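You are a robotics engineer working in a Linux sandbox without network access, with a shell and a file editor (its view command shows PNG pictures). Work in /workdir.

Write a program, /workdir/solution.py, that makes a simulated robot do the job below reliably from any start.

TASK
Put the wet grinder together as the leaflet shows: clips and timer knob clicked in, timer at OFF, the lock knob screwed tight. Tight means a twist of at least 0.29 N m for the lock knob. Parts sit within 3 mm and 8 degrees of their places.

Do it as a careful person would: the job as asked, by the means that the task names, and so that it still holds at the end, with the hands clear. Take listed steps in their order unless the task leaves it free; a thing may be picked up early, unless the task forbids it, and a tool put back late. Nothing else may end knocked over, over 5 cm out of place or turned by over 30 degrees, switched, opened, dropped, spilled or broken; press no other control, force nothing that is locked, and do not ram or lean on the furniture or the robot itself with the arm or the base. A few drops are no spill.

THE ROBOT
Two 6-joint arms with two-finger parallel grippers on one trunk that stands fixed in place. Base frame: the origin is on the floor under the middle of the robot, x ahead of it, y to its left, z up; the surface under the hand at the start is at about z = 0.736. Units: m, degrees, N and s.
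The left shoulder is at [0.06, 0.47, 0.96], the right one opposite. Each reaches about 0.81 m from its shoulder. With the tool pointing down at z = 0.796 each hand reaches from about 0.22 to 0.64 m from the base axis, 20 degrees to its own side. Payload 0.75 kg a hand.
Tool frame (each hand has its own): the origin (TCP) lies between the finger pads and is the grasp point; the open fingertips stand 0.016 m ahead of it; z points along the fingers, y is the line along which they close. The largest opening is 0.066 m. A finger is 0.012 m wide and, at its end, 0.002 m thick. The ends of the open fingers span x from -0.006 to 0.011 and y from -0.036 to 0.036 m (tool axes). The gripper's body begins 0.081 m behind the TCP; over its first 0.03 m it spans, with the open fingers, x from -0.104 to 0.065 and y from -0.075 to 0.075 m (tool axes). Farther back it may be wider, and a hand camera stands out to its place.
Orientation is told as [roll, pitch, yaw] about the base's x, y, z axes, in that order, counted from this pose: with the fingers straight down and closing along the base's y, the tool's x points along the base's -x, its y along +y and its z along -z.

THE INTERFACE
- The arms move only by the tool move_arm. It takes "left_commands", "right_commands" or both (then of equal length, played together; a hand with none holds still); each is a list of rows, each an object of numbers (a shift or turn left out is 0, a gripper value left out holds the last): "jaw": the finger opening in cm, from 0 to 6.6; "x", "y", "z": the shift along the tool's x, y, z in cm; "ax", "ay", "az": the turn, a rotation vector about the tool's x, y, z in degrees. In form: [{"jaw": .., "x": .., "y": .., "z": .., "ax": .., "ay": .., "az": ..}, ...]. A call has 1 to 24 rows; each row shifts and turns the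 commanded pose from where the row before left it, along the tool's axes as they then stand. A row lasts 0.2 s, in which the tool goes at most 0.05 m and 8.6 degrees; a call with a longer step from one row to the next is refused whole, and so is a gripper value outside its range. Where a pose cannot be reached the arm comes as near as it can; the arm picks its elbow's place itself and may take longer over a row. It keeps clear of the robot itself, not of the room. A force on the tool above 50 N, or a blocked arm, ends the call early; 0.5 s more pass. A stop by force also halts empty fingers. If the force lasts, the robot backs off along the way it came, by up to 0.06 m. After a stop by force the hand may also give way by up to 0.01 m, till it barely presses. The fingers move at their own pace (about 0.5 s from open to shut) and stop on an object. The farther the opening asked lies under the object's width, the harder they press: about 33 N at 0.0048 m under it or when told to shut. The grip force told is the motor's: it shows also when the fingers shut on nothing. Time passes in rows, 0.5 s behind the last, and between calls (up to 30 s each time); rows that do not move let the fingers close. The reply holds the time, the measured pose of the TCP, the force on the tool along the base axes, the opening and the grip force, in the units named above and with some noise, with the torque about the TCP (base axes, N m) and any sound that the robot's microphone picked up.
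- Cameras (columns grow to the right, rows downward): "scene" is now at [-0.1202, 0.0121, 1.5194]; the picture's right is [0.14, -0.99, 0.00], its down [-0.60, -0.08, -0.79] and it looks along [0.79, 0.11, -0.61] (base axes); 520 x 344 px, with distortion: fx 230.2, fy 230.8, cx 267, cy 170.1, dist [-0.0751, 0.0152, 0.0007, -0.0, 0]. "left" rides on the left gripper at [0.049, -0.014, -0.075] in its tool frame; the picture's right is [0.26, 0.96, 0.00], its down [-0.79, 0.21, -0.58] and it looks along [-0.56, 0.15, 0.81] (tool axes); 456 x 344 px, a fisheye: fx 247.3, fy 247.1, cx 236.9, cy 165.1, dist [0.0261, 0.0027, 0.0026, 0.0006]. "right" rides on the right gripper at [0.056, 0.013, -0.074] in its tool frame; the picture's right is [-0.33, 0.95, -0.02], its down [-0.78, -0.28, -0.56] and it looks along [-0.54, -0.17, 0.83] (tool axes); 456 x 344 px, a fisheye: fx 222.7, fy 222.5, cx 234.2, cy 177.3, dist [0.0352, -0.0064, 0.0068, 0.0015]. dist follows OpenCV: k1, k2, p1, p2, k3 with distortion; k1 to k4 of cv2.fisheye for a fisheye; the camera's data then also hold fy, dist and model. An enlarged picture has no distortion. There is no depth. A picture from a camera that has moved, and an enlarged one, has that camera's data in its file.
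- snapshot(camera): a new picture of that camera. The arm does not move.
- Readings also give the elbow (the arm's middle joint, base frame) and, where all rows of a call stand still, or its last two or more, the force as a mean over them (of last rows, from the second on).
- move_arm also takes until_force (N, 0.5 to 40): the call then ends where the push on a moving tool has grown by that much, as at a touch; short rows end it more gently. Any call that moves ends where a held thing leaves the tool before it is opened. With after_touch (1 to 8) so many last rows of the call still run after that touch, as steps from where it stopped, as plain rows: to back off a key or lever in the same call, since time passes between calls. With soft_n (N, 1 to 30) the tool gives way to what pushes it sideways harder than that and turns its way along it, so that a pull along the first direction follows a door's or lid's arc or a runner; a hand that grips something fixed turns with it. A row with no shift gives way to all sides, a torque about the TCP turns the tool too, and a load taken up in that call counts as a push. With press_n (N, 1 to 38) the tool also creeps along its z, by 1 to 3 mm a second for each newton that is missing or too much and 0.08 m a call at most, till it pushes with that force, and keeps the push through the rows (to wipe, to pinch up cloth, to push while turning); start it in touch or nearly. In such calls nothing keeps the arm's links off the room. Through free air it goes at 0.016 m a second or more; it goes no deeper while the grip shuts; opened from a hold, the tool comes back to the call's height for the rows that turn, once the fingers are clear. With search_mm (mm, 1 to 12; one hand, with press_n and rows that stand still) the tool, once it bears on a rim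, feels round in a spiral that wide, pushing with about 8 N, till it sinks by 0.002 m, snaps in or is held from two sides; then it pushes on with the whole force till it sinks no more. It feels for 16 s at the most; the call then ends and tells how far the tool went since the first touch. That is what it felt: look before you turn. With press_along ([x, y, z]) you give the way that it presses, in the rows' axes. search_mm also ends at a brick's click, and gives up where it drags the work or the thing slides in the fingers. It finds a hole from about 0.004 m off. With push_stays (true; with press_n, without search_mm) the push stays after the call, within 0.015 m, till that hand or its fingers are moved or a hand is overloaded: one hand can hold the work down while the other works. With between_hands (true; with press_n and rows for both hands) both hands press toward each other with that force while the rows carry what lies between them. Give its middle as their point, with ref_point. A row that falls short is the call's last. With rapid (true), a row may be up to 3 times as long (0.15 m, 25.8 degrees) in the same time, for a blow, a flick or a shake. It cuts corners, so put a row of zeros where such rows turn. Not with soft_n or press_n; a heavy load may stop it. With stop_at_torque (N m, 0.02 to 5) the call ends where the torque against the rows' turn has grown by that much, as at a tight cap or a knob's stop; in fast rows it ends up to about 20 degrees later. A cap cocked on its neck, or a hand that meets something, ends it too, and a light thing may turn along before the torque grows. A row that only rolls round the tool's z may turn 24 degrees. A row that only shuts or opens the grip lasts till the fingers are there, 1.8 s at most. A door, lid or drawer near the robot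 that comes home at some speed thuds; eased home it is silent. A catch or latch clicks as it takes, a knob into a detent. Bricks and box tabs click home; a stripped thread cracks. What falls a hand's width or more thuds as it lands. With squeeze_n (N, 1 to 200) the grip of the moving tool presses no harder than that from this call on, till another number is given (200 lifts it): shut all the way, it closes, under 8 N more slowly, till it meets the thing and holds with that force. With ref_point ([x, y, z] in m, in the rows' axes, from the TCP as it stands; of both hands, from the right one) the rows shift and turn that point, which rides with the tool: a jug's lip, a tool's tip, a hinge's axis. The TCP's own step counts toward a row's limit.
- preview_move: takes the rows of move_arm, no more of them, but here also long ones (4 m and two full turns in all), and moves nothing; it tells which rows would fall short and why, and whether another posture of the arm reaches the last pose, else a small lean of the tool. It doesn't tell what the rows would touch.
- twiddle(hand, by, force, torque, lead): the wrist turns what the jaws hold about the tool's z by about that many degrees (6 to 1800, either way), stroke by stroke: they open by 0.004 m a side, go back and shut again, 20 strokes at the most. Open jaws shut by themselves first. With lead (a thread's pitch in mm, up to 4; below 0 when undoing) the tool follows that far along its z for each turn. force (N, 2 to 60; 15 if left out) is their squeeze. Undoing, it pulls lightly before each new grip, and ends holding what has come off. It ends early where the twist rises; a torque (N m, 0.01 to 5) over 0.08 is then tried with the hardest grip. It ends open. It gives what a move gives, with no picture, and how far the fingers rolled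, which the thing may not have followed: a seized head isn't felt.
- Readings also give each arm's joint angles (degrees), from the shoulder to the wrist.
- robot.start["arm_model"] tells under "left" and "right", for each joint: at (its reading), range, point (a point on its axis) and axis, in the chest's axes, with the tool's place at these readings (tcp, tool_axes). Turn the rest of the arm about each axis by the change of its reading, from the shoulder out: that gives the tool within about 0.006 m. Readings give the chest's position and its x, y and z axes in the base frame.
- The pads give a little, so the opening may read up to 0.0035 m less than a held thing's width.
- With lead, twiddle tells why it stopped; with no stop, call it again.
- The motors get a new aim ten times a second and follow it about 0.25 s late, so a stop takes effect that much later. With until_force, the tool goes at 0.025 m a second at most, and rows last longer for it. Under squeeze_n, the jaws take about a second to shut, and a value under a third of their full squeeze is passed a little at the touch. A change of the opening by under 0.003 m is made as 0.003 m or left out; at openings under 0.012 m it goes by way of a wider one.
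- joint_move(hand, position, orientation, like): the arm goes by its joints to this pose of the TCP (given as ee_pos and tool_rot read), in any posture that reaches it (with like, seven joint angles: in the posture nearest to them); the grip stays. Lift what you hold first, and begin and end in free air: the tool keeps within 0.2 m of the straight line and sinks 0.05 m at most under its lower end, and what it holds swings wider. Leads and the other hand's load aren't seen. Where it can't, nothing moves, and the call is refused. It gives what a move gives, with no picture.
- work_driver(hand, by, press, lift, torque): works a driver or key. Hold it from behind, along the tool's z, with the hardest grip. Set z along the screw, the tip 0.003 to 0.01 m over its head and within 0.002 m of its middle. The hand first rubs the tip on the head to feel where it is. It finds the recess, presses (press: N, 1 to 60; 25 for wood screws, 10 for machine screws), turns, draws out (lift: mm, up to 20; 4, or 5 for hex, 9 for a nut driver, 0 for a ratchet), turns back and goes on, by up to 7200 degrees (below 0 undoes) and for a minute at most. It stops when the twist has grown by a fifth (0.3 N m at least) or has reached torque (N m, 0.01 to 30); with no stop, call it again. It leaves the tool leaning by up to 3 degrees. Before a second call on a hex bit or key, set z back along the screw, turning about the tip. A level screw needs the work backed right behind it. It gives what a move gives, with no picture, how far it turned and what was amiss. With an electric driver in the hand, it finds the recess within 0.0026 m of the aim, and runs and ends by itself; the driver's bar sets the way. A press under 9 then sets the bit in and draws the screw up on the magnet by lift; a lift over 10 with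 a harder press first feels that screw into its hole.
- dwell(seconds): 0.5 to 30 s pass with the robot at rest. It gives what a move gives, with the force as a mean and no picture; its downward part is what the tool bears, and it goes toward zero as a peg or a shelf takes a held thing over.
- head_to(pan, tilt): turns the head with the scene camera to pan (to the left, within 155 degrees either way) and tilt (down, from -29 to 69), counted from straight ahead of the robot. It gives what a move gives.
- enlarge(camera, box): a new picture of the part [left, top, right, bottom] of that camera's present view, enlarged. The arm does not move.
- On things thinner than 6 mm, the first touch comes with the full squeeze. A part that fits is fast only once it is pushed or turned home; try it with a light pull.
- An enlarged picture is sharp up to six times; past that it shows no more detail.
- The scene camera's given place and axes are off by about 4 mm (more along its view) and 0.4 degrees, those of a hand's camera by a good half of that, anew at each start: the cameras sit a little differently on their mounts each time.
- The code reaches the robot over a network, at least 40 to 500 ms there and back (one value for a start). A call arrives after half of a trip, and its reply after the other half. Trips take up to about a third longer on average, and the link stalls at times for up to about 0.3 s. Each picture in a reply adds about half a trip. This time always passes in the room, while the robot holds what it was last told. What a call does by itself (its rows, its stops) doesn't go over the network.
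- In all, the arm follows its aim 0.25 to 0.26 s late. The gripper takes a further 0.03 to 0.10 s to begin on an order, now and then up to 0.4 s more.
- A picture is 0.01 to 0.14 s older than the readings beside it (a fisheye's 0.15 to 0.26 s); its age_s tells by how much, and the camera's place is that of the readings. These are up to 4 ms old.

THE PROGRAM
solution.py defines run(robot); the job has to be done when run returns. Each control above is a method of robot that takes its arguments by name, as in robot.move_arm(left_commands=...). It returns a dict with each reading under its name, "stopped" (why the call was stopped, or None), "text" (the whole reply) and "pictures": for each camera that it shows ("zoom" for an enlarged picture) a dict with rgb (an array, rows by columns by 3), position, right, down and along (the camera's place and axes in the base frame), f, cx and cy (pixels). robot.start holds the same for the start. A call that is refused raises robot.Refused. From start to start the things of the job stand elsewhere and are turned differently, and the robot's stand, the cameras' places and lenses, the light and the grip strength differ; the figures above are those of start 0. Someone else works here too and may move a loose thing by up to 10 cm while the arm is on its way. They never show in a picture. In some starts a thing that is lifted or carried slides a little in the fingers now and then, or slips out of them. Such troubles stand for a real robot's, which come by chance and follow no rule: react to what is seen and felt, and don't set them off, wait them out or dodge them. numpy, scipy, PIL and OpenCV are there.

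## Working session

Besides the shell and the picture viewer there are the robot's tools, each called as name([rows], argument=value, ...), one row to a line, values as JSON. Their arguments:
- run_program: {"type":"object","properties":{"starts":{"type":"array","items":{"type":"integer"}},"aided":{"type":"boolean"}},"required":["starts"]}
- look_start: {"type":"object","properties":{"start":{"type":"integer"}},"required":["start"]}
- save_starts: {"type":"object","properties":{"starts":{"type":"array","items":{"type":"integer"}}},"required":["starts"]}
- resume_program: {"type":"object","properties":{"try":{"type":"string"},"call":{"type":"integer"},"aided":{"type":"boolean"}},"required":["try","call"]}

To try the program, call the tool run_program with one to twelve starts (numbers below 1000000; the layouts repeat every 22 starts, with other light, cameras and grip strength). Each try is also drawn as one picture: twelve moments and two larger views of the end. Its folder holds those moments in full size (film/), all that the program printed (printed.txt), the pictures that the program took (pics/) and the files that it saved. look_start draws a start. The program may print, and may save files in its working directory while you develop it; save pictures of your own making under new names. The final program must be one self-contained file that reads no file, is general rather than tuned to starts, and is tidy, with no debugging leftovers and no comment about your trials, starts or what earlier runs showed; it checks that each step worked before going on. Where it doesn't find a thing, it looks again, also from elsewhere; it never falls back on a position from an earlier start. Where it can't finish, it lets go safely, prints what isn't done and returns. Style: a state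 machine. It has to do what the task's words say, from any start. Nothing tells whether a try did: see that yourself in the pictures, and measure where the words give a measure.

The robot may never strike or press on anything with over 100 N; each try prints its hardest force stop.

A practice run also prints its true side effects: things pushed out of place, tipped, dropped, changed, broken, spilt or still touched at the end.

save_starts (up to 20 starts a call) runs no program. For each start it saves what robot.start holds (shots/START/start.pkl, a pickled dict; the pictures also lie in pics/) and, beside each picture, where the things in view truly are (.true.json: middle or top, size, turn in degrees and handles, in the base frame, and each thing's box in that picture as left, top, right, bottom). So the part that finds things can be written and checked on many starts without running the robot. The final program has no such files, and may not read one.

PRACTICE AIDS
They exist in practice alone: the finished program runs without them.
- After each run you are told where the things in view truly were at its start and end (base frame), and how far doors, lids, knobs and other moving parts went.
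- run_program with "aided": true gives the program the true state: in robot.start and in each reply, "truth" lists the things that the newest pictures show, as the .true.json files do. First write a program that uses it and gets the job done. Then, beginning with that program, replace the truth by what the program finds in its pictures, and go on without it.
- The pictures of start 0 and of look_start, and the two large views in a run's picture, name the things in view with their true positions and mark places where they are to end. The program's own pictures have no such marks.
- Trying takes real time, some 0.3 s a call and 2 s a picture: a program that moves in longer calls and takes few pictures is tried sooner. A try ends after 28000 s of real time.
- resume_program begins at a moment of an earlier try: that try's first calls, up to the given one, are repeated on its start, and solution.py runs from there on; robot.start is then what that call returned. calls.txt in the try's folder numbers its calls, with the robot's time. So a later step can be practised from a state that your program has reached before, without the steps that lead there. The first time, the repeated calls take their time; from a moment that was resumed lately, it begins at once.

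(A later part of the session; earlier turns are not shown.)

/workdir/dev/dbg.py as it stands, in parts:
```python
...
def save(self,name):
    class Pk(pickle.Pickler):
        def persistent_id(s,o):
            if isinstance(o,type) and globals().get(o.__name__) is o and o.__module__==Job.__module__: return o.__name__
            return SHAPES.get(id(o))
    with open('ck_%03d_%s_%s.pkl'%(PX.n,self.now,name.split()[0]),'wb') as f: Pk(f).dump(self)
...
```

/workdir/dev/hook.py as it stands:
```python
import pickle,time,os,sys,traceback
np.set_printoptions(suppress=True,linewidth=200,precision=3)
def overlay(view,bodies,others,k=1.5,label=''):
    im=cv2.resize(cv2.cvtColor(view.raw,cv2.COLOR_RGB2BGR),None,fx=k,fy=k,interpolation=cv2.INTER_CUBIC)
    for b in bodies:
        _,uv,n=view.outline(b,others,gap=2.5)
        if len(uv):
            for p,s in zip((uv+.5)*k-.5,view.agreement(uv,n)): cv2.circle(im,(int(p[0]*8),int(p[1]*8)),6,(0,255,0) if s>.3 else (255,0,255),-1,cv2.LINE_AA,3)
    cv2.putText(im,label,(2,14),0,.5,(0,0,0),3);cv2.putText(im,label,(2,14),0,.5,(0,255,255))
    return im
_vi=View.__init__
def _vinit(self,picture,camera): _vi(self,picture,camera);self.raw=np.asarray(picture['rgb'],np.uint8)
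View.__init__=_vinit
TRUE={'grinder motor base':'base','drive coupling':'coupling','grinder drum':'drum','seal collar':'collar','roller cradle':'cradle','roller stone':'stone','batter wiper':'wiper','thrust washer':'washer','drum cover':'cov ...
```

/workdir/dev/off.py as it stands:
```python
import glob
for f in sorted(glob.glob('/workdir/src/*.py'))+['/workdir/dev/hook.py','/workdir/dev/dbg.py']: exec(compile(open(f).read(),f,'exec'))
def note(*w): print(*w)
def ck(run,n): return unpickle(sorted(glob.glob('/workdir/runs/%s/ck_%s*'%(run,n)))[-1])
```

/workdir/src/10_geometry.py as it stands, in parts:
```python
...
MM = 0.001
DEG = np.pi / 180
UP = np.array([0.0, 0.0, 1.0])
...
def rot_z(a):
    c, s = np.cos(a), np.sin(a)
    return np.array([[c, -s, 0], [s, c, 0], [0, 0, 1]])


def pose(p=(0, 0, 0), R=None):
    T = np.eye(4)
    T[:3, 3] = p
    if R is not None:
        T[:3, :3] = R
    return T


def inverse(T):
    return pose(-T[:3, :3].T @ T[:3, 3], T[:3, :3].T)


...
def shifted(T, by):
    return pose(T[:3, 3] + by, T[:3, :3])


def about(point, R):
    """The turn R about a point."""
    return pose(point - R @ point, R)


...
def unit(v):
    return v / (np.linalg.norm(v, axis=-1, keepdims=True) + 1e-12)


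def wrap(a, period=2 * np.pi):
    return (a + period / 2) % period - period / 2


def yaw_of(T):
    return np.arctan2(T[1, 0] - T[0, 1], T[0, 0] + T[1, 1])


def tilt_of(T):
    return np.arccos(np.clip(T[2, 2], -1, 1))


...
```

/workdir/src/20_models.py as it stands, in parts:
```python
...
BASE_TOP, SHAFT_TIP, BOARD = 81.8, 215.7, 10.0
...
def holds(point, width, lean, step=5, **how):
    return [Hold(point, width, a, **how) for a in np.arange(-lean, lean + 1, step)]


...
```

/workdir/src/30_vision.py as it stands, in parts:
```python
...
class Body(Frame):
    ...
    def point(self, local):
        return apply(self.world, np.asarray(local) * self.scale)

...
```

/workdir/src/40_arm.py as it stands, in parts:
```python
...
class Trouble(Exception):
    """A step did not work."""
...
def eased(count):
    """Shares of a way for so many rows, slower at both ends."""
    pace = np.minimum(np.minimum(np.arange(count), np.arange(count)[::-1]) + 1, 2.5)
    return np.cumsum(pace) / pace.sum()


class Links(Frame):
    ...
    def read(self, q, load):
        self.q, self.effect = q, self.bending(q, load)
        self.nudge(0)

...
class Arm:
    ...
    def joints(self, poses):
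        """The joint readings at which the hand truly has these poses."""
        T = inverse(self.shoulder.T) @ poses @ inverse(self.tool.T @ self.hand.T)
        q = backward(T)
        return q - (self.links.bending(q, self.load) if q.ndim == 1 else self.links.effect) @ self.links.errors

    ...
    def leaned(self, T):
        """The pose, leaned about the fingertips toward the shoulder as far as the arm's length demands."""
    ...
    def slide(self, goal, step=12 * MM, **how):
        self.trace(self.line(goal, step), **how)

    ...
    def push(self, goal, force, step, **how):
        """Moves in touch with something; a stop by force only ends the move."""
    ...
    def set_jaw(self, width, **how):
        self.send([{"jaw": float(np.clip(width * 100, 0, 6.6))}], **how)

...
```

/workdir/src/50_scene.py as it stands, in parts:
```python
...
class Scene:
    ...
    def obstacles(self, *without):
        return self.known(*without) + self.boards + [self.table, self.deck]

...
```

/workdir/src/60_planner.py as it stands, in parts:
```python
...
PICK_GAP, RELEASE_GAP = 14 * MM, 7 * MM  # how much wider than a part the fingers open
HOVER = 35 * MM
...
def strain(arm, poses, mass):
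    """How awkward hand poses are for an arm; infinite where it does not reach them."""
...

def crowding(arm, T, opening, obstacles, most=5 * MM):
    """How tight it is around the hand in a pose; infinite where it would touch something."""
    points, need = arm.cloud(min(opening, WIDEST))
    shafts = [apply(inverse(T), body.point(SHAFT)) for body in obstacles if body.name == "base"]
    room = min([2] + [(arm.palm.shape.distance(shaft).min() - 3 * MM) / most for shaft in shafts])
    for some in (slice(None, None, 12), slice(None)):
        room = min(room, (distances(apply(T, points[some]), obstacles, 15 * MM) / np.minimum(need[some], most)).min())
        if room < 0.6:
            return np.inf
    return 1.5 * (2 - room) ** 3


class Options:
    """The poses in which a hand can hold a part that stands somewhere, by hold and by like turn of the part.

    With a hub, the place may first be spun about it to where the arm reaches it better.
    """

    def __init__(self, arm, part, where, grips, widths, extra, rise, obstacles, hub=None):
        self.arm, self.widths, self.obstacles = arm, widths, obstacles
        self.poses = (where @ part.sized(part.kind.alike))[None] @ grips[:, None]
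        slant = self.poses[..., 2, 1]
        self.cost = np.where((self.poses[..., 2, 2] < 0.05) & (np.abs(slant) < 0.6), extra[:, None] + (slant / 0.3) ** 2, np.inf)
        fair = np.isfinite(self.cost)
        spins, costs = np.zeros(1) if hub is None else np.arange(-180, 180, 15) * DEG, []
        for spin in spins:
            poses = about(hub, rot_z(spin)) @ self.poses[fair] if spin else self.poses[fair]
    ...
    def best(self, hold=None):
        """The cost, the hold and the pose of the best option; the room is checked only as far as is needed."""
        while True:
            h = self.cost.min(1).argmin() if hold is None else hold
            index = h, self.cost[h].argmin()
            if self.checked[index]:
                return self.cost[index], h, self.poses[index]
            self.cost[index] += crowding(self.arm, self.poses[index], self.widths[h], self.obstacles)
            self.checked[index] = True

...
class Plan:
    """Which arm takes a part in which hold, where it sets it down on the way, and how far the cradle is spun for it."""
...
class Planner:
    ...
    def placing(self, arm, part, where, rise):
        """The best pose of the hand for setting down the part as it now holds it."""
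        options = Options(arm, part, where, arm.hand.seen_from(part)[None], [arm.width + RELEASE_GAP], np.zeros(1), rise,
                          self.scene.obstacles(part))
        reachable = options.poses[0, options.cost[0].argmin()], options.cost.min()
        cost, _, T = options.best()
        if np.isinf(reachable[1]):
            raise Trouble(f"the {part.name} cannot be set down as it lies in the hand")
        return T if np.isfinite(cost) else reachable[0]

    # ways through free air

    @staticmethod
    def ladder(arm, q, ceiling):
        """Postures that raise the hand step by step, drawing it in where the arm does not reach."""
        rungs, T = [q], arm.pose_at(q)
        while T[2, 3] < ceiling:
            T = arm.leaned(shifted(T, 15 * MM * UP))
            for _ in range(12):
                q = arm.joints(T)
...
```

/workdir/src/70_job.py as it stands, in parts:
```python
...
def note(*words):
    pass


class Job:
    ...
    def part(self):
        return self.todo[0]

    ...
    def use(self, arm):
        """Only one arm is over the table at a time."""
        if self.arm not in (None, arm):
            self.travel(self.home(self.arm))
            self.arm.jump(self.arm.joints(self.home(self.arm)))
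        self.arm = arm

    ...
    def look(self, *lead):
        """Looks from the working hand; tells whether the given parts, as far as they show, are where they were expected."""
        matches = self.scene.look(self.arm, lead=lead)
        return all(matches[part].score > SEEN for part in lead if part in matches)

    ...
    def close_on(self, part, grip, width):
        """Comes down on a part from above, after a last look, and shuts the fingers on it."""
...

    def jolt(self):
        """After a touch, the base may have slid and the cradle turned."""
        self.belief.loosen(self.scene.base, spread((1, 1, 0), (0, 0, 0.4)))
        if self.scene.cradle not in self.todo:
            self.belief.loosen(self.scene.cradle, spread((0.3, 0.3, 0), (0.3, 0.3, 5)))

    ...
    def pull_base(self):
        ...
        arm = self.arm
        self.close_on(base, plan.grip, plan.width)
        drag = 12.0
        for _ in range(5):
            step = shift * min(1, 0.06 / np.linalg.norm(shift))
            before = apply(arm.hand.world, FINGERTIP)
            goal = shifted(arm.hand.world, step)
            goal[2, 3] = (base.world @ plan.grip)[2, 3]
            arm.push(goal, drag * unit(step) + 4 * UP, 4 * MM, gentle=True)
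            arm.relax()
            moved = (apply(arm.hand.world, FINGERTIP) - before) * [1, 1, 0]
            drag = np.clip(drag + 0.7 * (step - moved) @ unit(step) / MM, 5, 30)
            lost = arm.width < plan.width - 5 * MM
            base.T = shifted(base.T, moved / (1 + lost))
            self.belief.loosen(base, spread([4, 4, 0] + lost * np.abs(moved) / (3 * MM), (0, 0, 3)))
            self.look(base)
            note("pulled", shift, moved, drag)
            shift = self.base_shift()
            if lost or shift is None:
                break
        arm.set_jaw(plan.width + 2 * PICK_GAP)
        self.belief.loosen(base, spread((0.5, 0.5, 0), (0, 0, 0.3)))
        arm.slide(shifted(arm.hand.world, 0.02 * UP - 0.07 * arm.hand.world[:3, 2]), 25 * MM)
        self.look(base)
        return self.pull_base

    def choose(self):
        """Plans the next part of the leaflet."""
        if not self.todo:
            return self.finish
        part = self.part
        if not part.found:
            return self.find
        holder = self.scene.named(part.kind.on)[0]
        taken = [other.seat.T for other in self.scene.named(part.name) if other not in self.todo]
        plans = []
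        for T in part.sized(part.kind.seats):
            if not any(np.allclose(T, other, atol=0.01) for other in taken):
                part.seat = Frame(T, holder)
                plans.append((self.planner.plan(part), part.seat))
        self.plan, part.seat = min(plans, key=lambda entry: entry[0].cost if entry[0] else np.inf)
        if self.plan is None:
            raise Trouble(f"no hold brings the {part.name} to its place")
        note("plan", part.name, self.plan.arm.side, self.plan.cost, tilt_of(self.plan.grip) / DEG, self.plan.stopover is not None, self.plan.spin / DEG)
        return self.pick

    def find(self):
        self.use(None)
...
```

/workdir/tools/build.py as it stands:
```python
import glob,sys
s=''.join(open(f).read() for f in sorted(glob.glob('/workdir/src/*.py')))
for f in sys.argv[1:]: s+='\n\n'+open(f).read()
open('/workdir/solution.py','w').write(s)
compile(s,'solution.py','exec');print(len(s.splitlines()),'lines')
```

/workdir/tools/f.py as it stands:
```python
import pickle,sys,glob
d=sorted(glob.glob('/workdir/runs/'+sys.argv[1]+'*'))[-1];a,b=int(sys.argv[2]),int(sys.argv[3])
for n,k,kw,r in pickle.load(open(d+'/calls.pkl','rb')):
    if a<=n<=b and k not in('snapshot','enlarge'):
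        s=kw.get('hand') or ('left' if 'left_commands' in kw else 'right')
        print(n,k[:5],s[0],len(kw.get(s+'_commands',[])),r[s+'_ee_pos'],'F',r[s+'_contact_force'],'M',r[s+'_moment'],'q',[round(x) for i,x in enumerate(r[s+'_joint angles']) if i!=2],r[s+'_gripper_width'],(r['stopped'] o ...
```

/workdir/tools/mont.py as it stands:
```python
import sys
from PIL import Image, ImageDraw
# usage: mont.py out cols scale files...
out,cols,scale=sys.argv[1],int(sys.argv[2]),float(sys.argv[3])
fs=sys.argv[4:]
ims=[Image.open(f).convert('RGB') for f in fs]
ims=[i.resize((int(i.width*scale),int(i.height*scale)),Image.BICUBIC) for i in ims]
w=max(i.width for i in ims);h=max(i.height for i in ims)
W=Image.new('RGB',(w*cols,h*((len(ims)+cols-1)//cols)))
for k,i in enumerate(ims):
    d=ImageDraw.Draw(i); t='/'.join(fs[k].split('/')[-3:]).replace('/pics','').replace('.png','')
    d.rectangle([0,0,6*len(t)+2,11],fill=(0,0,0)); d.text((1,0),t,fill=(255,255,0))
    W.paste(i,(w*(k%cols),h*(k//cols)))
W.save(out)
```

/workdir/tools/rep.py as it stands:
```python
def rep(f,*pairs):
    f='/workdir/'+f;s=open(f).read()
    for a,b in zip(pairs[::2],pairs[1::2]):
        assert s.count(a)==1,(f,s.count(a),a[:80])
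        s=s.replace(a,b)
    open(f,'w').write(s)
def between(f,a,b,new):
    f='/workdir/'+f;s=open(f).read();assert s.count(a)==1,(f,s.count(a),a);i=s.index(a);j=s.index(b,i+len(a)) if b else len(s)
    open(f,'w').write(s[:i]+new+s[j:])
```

View /workdir/pics/m1.png

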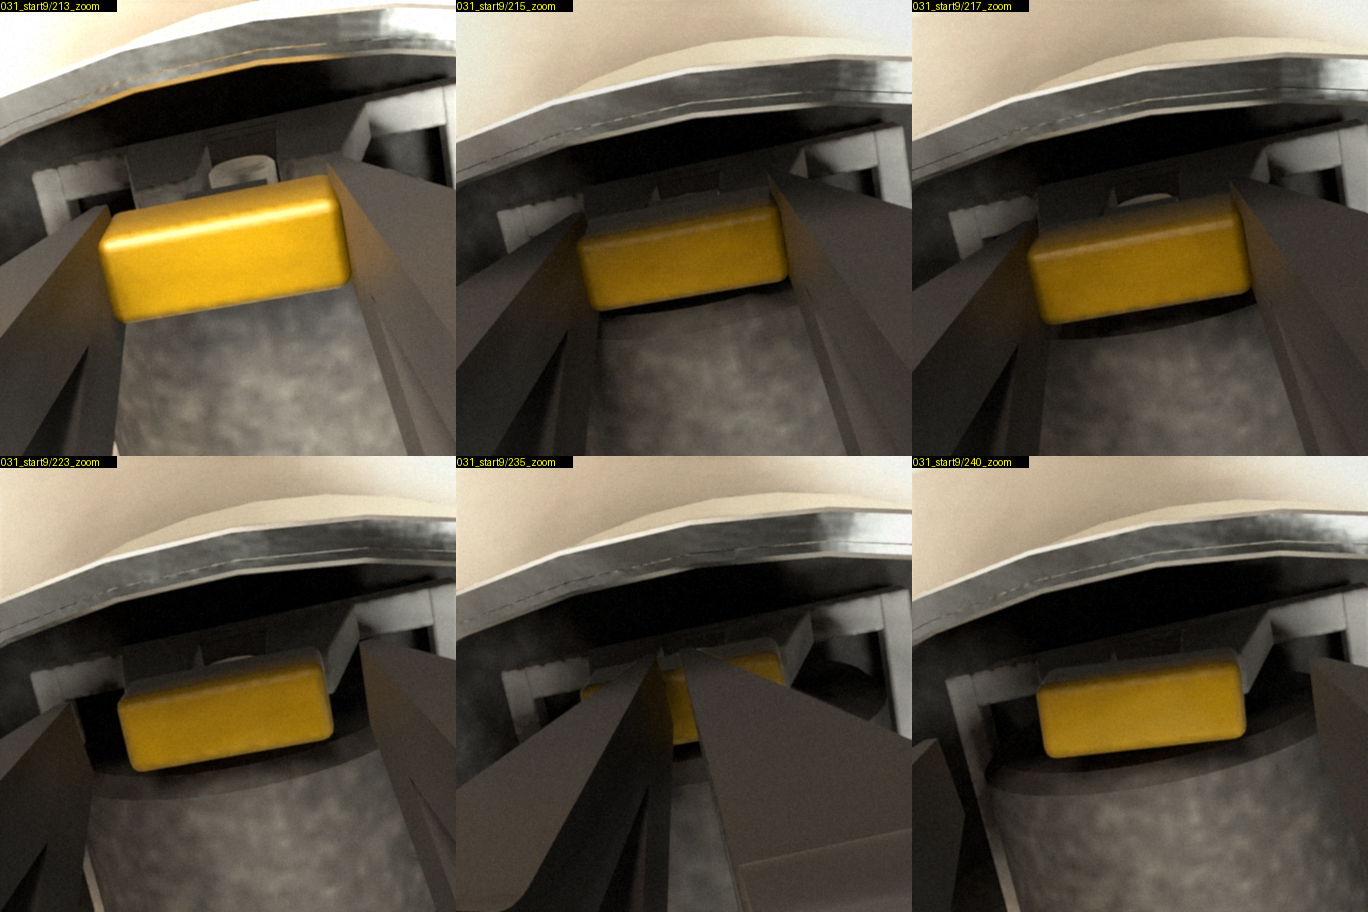

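```bash
cd /workdir && R=runs/036_start9; grep -n "crad:0.[01]" $R/log.txt | cut -c1-120; python tools/mont.py pics/m1.png 2 0.9 $R/v133.jpg $R/v157.jpg $R/v187.jpg $R/v193.jpg
```

```text
65:93 145s   look 3 base:0.22/50 drum:0.81/271 crad:0.16/30  base[1.4, -2.2, -0.6] drum[4.7, -2.6, -1.5]
```

View /workdir/pics/m1.png

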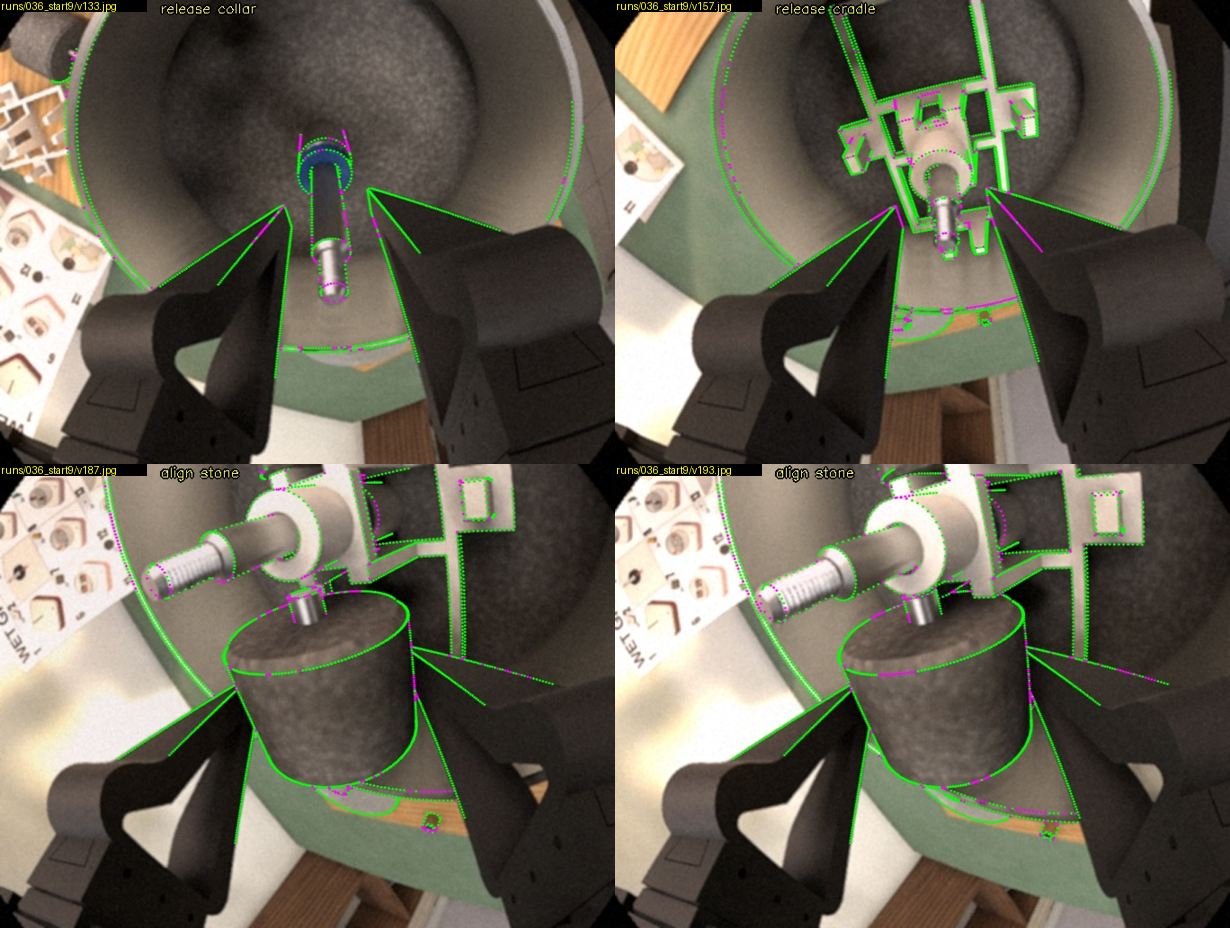

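```bash
cd /workdir && R=runs/036_start9; python tools/f.py 036 186 192; ls $R/film | tail -3; python -c "
from PIL import Image;import glob
f=sorted(glob.glob('$R/film/*'))[-1];im=Image.open(f);print(im.size);w,h=im.size;im.crop((w*.38,h*.2,w*.75,h*.7)).resize((900,800),3).save('pics/m1.png')"
```

```text
186 move_ r 6 [0.4036, 0.0132, 0.9253] F [-11.5, -24.9, 0.6] M [0.58, 0.43, 0.26] q [64, 50, 42, -31, 83, -6] 0.0561 
188 move_ r 2 [0.405, 0.0131, 0.9239] F [7.4, 17.3, 12.7] M [0.19, 0.82, -0.07] q [64, 50, 43, -31, 83, -5] 0.0561 
189 move_ r 2 [0.4057, 0.0106, 0.9215] F [7.7, 15.5, 5.9] M [0.6, 0.44, 0.19] q [64, 50, 44, -31, 82, -5] 0.0561 
190 move_ r 2 [0.4058, 0.0093, 0.9213] F [-6.5, -20.6, -1.2] M [0.39, 0.13, 0.24] q [64, 50, 44, -31, 83, -5] 0.0561 
191 move_ r 10 [0.4114, 0.01, 0.9188] F [-0.1, -3.2, 29.0] M [0.61, 1.81, 0.05] q [64, 49, 46, -32, 79, -2] 0.0558 
192 move_ r 3 [0.4073, 0.0081, 0.921] F [-11.3, -30.4, -5.3] M [0.33, -0.07, 0.24] q [64, 50, 43, -31, 83, -6] 0.0561 
09_252s.png
10_297s.png
11_351s.png
(640, 400)
```

View /workdir/pics/m1.png

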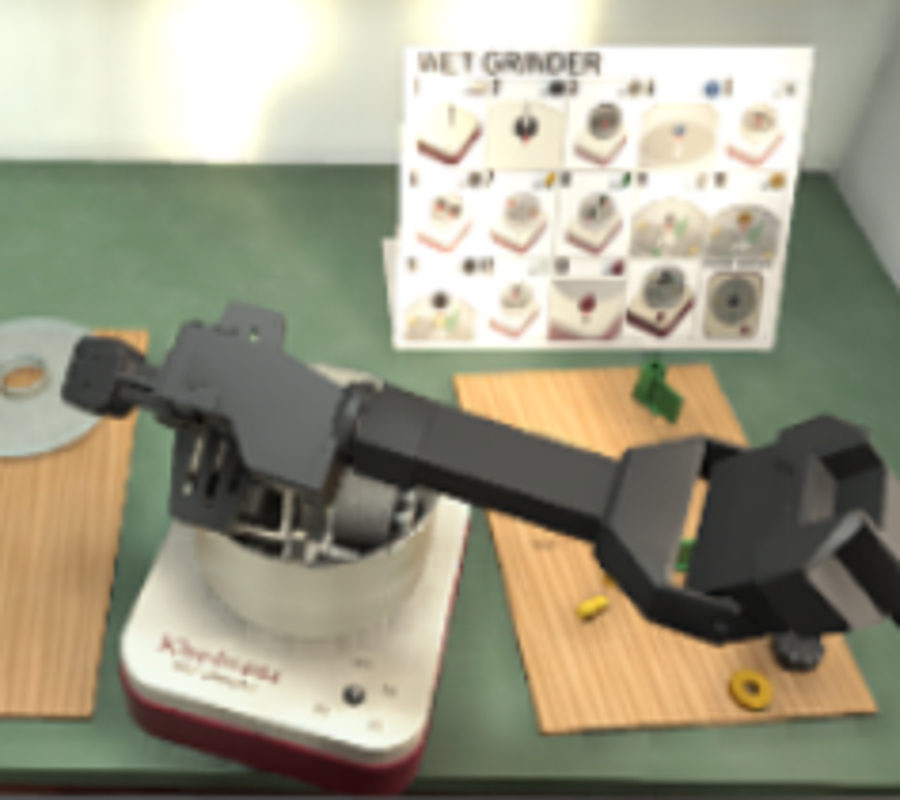

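```bash
cd /workdir && python tools/f.py 036 35 48 | cut -c1-130; PYTHONPATH=tools python - <<'E'
from rep import rep,between
rep('src/60_planner.py',"""    # ways through free air
""","""    # turning things on the shaft

    @staticmethod
    def arc(arm, T, hub, angle):
        \"\"\"How a hand that holds something as in T best turns it about the vertical: a cost, where it starts, how far it gets.\"\"\"
        step = np.copysign(5 * DEG, angle)
        ring = np.array([about(hub, rot_z(k * step)) for k in range(144)]) @ T
        costs = strain(arm, ring, 0)
        costs[1:][np.abs(np.diff(arm.joints(ring), axis=0)).max(1) > 15 * DEG] = np.inf
        for count in range(min(int(angle / step) + 1, 60), 0, -1):
            worst = np.lib.stride_tricks.sliding_window_view(costs, count + 1).max(1)
            if worst.min() < 0.75:
                return worst.min(), ring[worst.argmin()], step * min(angle / step, count)
        return np.inf, T, 0.0

    def stroke(self, part, angle, busy):
        \"\"\"The plan for taking a part that sits on the shaft so as to turn it by as much of an angle as can be.\"\"\"
        plans = []
        for arm in self.scene.arms:
            options = self.options(arm, part, part.world, PICK_GAP, 0, np.array([hold.cost for hold in part.kind.holds]))
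            for h in np.unique(options.poses[:, 0, 2, 0].round(1), return_index=True)[1]:
                cost, T, spin = self.arc(arm, options.poses[h, 0], part.at, angle)
                cost += part.kind.holds[h].cost + 0.5 * (arm is not busy) + 2 * abs(angle) / max(abs(spin), DEG)
                cost += crowding(arm, T, options.widths[h], self.scene.obstacles()) + strain(arm, shifted(T, HOVER * UP), 0)
                plans.append(Plan(cost, arm, part, h, T, spin=spin))
        best = min(plans, key=lambda plan: plan.cost)
        if np.isinf(best.cost):
            raise Trouble(f"no hand can turn the {part.name}")
        return best

    # ways through free air
""","""        reachable = options.poses[0, options.cost[0].argmin()], options.cost.min()
        cost, _, T = options.best()
        if np.isinf(reachable[1]):
            raise Trouble(f"the {part.name} cannot be set down as it lies in the hand")
        return T if np.isfinite(cost) else reachable[0]
""","""        cost, _, T = options.best()
        if np.isinf(cost):
            raise Trouble(f"the {part.name} cannot be set down as it lies in the hand")
        return T
""","""        if room < 0.6:
            return np.inf
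    return 1.5 * (2 - room) ** 3
""","""        if room < least:
            return np.inf
    return 1.5 * (2 - room) ** 3
""","most=5 * MM):","most=5 * MM, least=0.6):",
"crowding(self.arm, self.poses[index], self.widths[h], self.obstacles)","crowding(self.arm, self.poses[index], self.widths[h], self.obstacles, least=self.least)",
"""                          self.scene.obstacles(part))
        cost, _""","""                          self.scene.obstacles(part))
        options.least = -0.5
        cost, _""",
'''reaches it better.
    """
''','''reaches it better.
    """
    least = 0.6  # the share of the room needed around the hand below which an option is ruled out
''')
rep('src/70_job.py',"""        return self.pick

""","""        return self.turn_cradle if self.plan.spin else self.pick

    def turn_cradle(self):
        \"\"\"Turns the cradle by its hub.\"\"\"
        cradle = self.scene.cradle
        plan = self.planner.stroke(cradle, self.spin, self.arm)
        note("stroke", plan.arm.side, self.spin / DEG, plan.spin / DEG, tilt_of(plan.grip) / DEG)
        self.use(plan.arm)
        arm = self.arm
        self.close_on(cradle, plan.grip, plan.width)
        before = arm.hand.world
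        arm.push(self.swing(cradle.world @ plan.grip, plan.spin), 0, 0)
        cradle.T = cradle.T @ pose(R=rot_z(yaw_of(arm.hand.world @ inverse(before))))
        arm.set_jaw(plan.width + PICK_GAP)
        arm.slide(arm.leaned(shifted(arm.hand.world, HOVER * UP)))
        self.jolt()
        self.look(cradle)
        note("turned", self.skew() / DEG)
        return self.choose

""","""        part = self.part
        if not part.found:
            return self.find
""","""        part = self.part
        if part.name == "sleeve" and abs(self.skew()) > 2 * DEG:
            self.spin = -self.skew()
            return self.turn_cradle
        if not part.found:
            return self.find
""","""        note("plan", part""","""        self.spin = self.plan.spin
        note("plan", part""",
"""    def jolt(self):""","""    def skew(self):
        \"\"\"How far the cradle is turned from where the leaflet shows it.\"\"\"
        return wrap(yaw_of(self.scene.cradle.T) - yaw_of(self.scene.cradle.seat.T), np.pi)

    def swing(self, start, angle):
        \"\"\"Postures that take the hand from a pose round the shaft.\"\"\"
        hub = self.scene.base.point(SHAFT_TIP * MM * UP)
        return np.array([self.arm.joints(about(hub, rot_z(share * angle)) @ start) for share in eased(int(abs(angle) / (7 * DEG)) + 3)])

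    def jolt(self):""",
"5, 30)","5, 38 - 0.13 * np.linalg.norm(step) / MM)",
"            if lost or shift is None:","            if lost or shift is None or np.linalg.norm(shift) < 0.022:",
"for part in lead if part in matches)","for part in lead[:1] if part in matches)",
"tells whether the given parts, as far as they show, are where they were expected","tells whether the first of the given parts, if it shows, is where it was expected")
E
cat > /tmp/x.py <<'E'
RESUME='/workdir/runs/036_start9/ck_174_choose_stone.pkl'
STOP=lambda s,p:s=='insert' and p=='lock knob'
E
python tools/build.py dev/hook.py dev/dbg.py /tmp/x.py; python - <<'E'
exec(open('dev/off.py').read());J=ck('036_start9','174_choose');J.choose()
for a in (J.spin,3.1,-.1):
    t=time.time();p=J.planner.stroke(J.scene.cradle,a,J.arm);print(p.arm.side,p.cost,p.spin/DEG,tilt_of(p.grip)/DEG,time.time()-t)
E
```

```text
35 move_ r 17 [0.4474, -0.0386, 0.8486] F [35.0, 9.0, -8.1] M [-0.21, 0.36, 0.33] q [42, 36, 86, 36, 32, -57] 0.0118 
36 move_ r 2 [0.4478, -0.0384, 0.8486] F [-13.4, -9.1, -1.6] M [0.15, -0.18, -0.17] q [42, 36, 86, 35, 32, -56] 0.0115 
38 move_ r 15 [0.4076, -0.0394, 0.8478] F [39.0, 5.4, -6.2] M [-0.08, 0.47, 0.18] q [46, 31, 96, 36, 25, -53] 0.0118 
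39 move_ r 3 [0.4083, -0.0387, 0.8476] F [-11.4, -9.4, 2.7] M [0.1, -0.16, -0.12] q [46, 31, 96, 37, 25, -53] 0.0115 
41 move_ r 6 [0.4079, -0.0389, 0.8474] F [34.2, -6.5, -7.2] M [-0.03, 0.47, 0.11] q [46, 30, 96, 34, 24, -50] 0.0115 
42 move_ r 3 [0.4083, -0.0387, 0.8473] F [0.1, -1.3, 1.0] M [0.06, -0.09, -0.03] q [46, 30, 96, 35, 23, -50] 0.0115 
44 move_ r 6 [0.4078, -0.0389, 0.8472] F [37.3, -0.3, -8.7] M [-0.11, 0.49, 0.15] q [47, 30, 97, 33, 22, -46] 0.0115 
45 move_ r 3 [0.4082, -0.0388, 0.8472] F [-7.3, -6.0, -3.9] M [0.3, -0.02, -0.15] q [47, 30, 97, 32, 22, -45] 0.0115 
47 move_ r 6 [0.4078, -0.0391, 0.8471] F [34.5, -2.5, -7.8] M [-0.14, 0.56, 0.12] q [48, 30, 97, 29, 21, -40] 0.0115 
48 move_ r 3 [0.4082, -0.0391, 0.847] F [-1.2, -3.5, -1.0] M [-0.07, 0.52, 0.2] q [48, 30, 97, 28, 21, -39] 0.0115 
2113 lines
plan stone right 2.5689337486922224 180.0 False 75.0
right 2.028629846471628 75.0 174.92129430920005 0.16889643669128418
right 2.1905687152092144 177.6169164905552 179.74417029949402 0.1634972095489502
right 2.016628042647383 -5.729577951308232 174.95097126194827 0.16141033172607422
```

```bash
cd /workdir && PYTHONPATH=tools python - <<'E'
from rep import rep,between
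rep('src/70_job.py',"drag * unit(step) + 4 * UP","drag * (unit(step) + 0.4 * UP)")
E
python tools/build.py dev/hook.py dev/dbg.py /tmp/x.py; cat > tools/l.sh <<'E'
# compact log of a run (default: newest)
for d in $(ls -d /workdir/runs/${1:-$(ls /workdir/runs | tail -1 | cut -c1-3)}*); do echo "## $(basename $d)"; grep -v "${2:-==\|look\|align\|width\|press\|at grip\|mass}" $d/log.txt | cut -c1-${3:-130}; done
E
```

```text
2113 lines
```

resume_program(try="036_start9", call=174, aided=true)

```text
start 9: the program ran to its end; ended at 608 s after 208 calls; force stops 0; side effects: wg lock is still touched; picture: runs/037_start9/film.png
truly, at the start (base frame, m): grinder motor base middle [0.464, -0.025, 0.851], turned -105.0 degrees; drive coupling middle [0.319, -0.24, 0.756], turned 156.0 degrees; grinder drum middle [0.374, 0.299, 0.795], turned -61.0 degrees; seal collar middle [0.306, -0.312, 0.755], turned 138.0 degrees; roller cradle middle [0.594, -0.287, 0.783], turned 132.0 degrees; roller stone middle [0.469, -0.258, 0.778], turned 94.0 degrees; batter wiper middle [0.614, -0.399, 0.772], turned 120.0 degrees; roller stone middle [0.475, -0.333, 0.779], turned 80.0 degrees; batter wiper middle [0.425, -0.375, 0.772], turned 2.0 degrees; thrust washer middle [0.301, -0.396, 0.755], turned -64.0 degrees; drum cover middle [0.64, 0.259, 0.763], turned -22.0 degrees; axle clip middle [0.368, -0.277, 0.762], turned 25.0 degrees; axle clip middle [0.404, -0.306, 0.762], turned 40.0 degrees; lock knob middle [0.331, -0.439, 0.765], turned 145.0 degrees; timer knob middle [0.365, -0.399, 0.763], turned -122.0 degrees; parts board middle [0.474, -0.347, 0.747], turned -86.0 degrees
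truly, at the end (base frame, m): grinder motor base middle [0.372, -0.029, 0.851], turned -106.0 degrees; grinder drum middle [0.392, -0.036, 0.881], turned -64.0 degrees; roller cradle middle [0.392, -0.035, 0.89], turned -106.0 degrees; roller stone middle [0.379, -0.082, 0.878], turned 74.0 degrees; batter wiper middle [0.331, -0.017, 0.887], turned 74.0 degrees; roller stone middle [0.405, 0.01, 0.878], turned 75.0 degrees; batter wiper middle [0.453, -0.052, 0.887], turned -106.0 degrees; pressure sleeve middle [0.392, -0.035, 0.932], turned -76.0 degrees; thrust washer middle [0.393, -0.035, 0.947], turned 38.0 degrees; drum cover middle [0.64, 0.259, 0.763], turned -22.0 degrees; axle clip middle [0.413, 0.038, 0.898], turned -107.0 degrees; axle clip middle [0.39, -0.123, 0.862], turned -91.0 degrees; lock knob middle [0.392, -0.038, 0.983], turned 108.0 degrees; timer knob middle [0.365, -0.399, 0.763], turned -122.0 degrees; parts board middle [0.475, -0.347, 0.747], turned -86.0 degrees; parts board middle [0.507, 0.263, 0.745], turned -91.0 degrees
left: ['lock knob']
```

```bash
cd /workdir; bash tools/l.sh
```

```text
## 037_start9
174 300s plan stone right 2.6 180.0 False 75.0
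174 300s stroke right 75.0 75.0 174.9
182 315s turned 74.8
182 315s plan stone right 0.687 180.0 False 0.0
196 344s insert 0.0 [0.4, 1.0, 2.9] [8.6, 10.3, 15.4]
200 347s seated stone True [0.105, -0.457, 0.122, -0.145, 0.351, -0.319]
200 347s plan clip right 0.213 168.0 False 0.0
213 367s insert 0.0 [1.5, 0.5, -1.5] [12.6, 16.6, 13.9]
217 371s seated clip True [-2.5, -0.4, -0.2, -1.7, 7.5, 1.8]
228 383s snapped False
231 386s plan clip right 0.348 164.0 False 0.0
243 407s insert 0.0 [0.532, 0.187, -0.4] [3.2, 4.1, 9.7]
247 411s seated clip True [3.6, -0.6, -0.2, 0.2, 1.0, -0.2]
259 424s snapped False
262 426s plan wiper right 0.04 175.0 False 0.0
277 451s insert 0.0 [1.1, 1.1, -1.2] [6.5, 7.7, 14.9]
281 455s seated wiper True [-0.9, -1.5, -1.3, -0.9, 1.9, 0.1]
281 455s plan wiper right 1.9 170.0 False 0.0
296 480s insert 0.0 [0.2, 0.3, -2.0] [10.1, 12.5, 13.1]
300 483s seated wiper True [-0.6, 0.0, -1.4, -0.0, 1.5, -0.4]
300 483s stroke right -77.1 -77.1 175.3
309 497s turned 2.2
309 497s stroke right -2.2 -2.2 175.0
318 509s turned 2.6
318 509s stroke right -2.6 -2.6 175.2
326 518s turned 2.9
326 518s stroke right -2.9 -2.9 175.2
334 528s turned 0.432
334 528s plan sleeve left 0.442 160.0 False 0.0
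350 557s insert 0.0 [1.8, -0.9, 2.4] [0.9, -2.8, 4.4]
354 560s seated sleeve True [0.3, 0.2, 0.9, -0.5, -1.4, 0.1]
354 560s plan washer right 0.298 175.0 False 0.0
367 584s insert 0.0 [1.1, 1.0, -0.4] [3.4, 3.1, 7.2]
371 588s seated washer True [0.2, 0.9, -0.5, -2.0, -1.5, 0.1]
371 588s plan lock knob right 3.8 150.0 False 0.0
```

```bash
cd /workdir && ls && wc -l src/*.py dev/*.py tools/*
```

```text
dev
pics
runs
shots
solution.py
src
start0
tools
   275 src/10_geometry.py
   172 src/20_models.py
   369 src/30_vision.py
   257 src/40_arm.py
   274 src/50_scene.py
   266 src/60_planner.py
   409 src/70_job.py
    67 dev/ba.py
    40 dev/base0.py
    39 dev/cal.py
    23 dev/col.py
    69 dev/dbg.py
    61 dev/dims.py
    21 dev/e1.py
    25 dev/e10.py
    35 dev/e2.py
    25 dev/e3.py
    34 dev/e4.py
    26 dev/e5.py
    10 dev/e6.py
    16 dev/e7.py
    40 dev/e8.py
    31 dev/e9.py
    56 dev/fing.py
    14 dev/hook.py
    84 dev/kin.py
    27 dev/kmod.py
    27 dev/lag.py
    18 dev/lag2.py
     4 dev/off.py
    63 dev/par.py
     1 dev/pre.py
    17 dev/sizes.py
    22 dev/t1.py
    16 dev/t2.py
    30 dev/util.py
     5 tools/build.py
     4 tools/calls.py
     6 tools/f.py
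     2 tools/l.sh
    14 tools/mont.py
    16 tools/plot.py
     9 tools/rep.py
  3019 total
```

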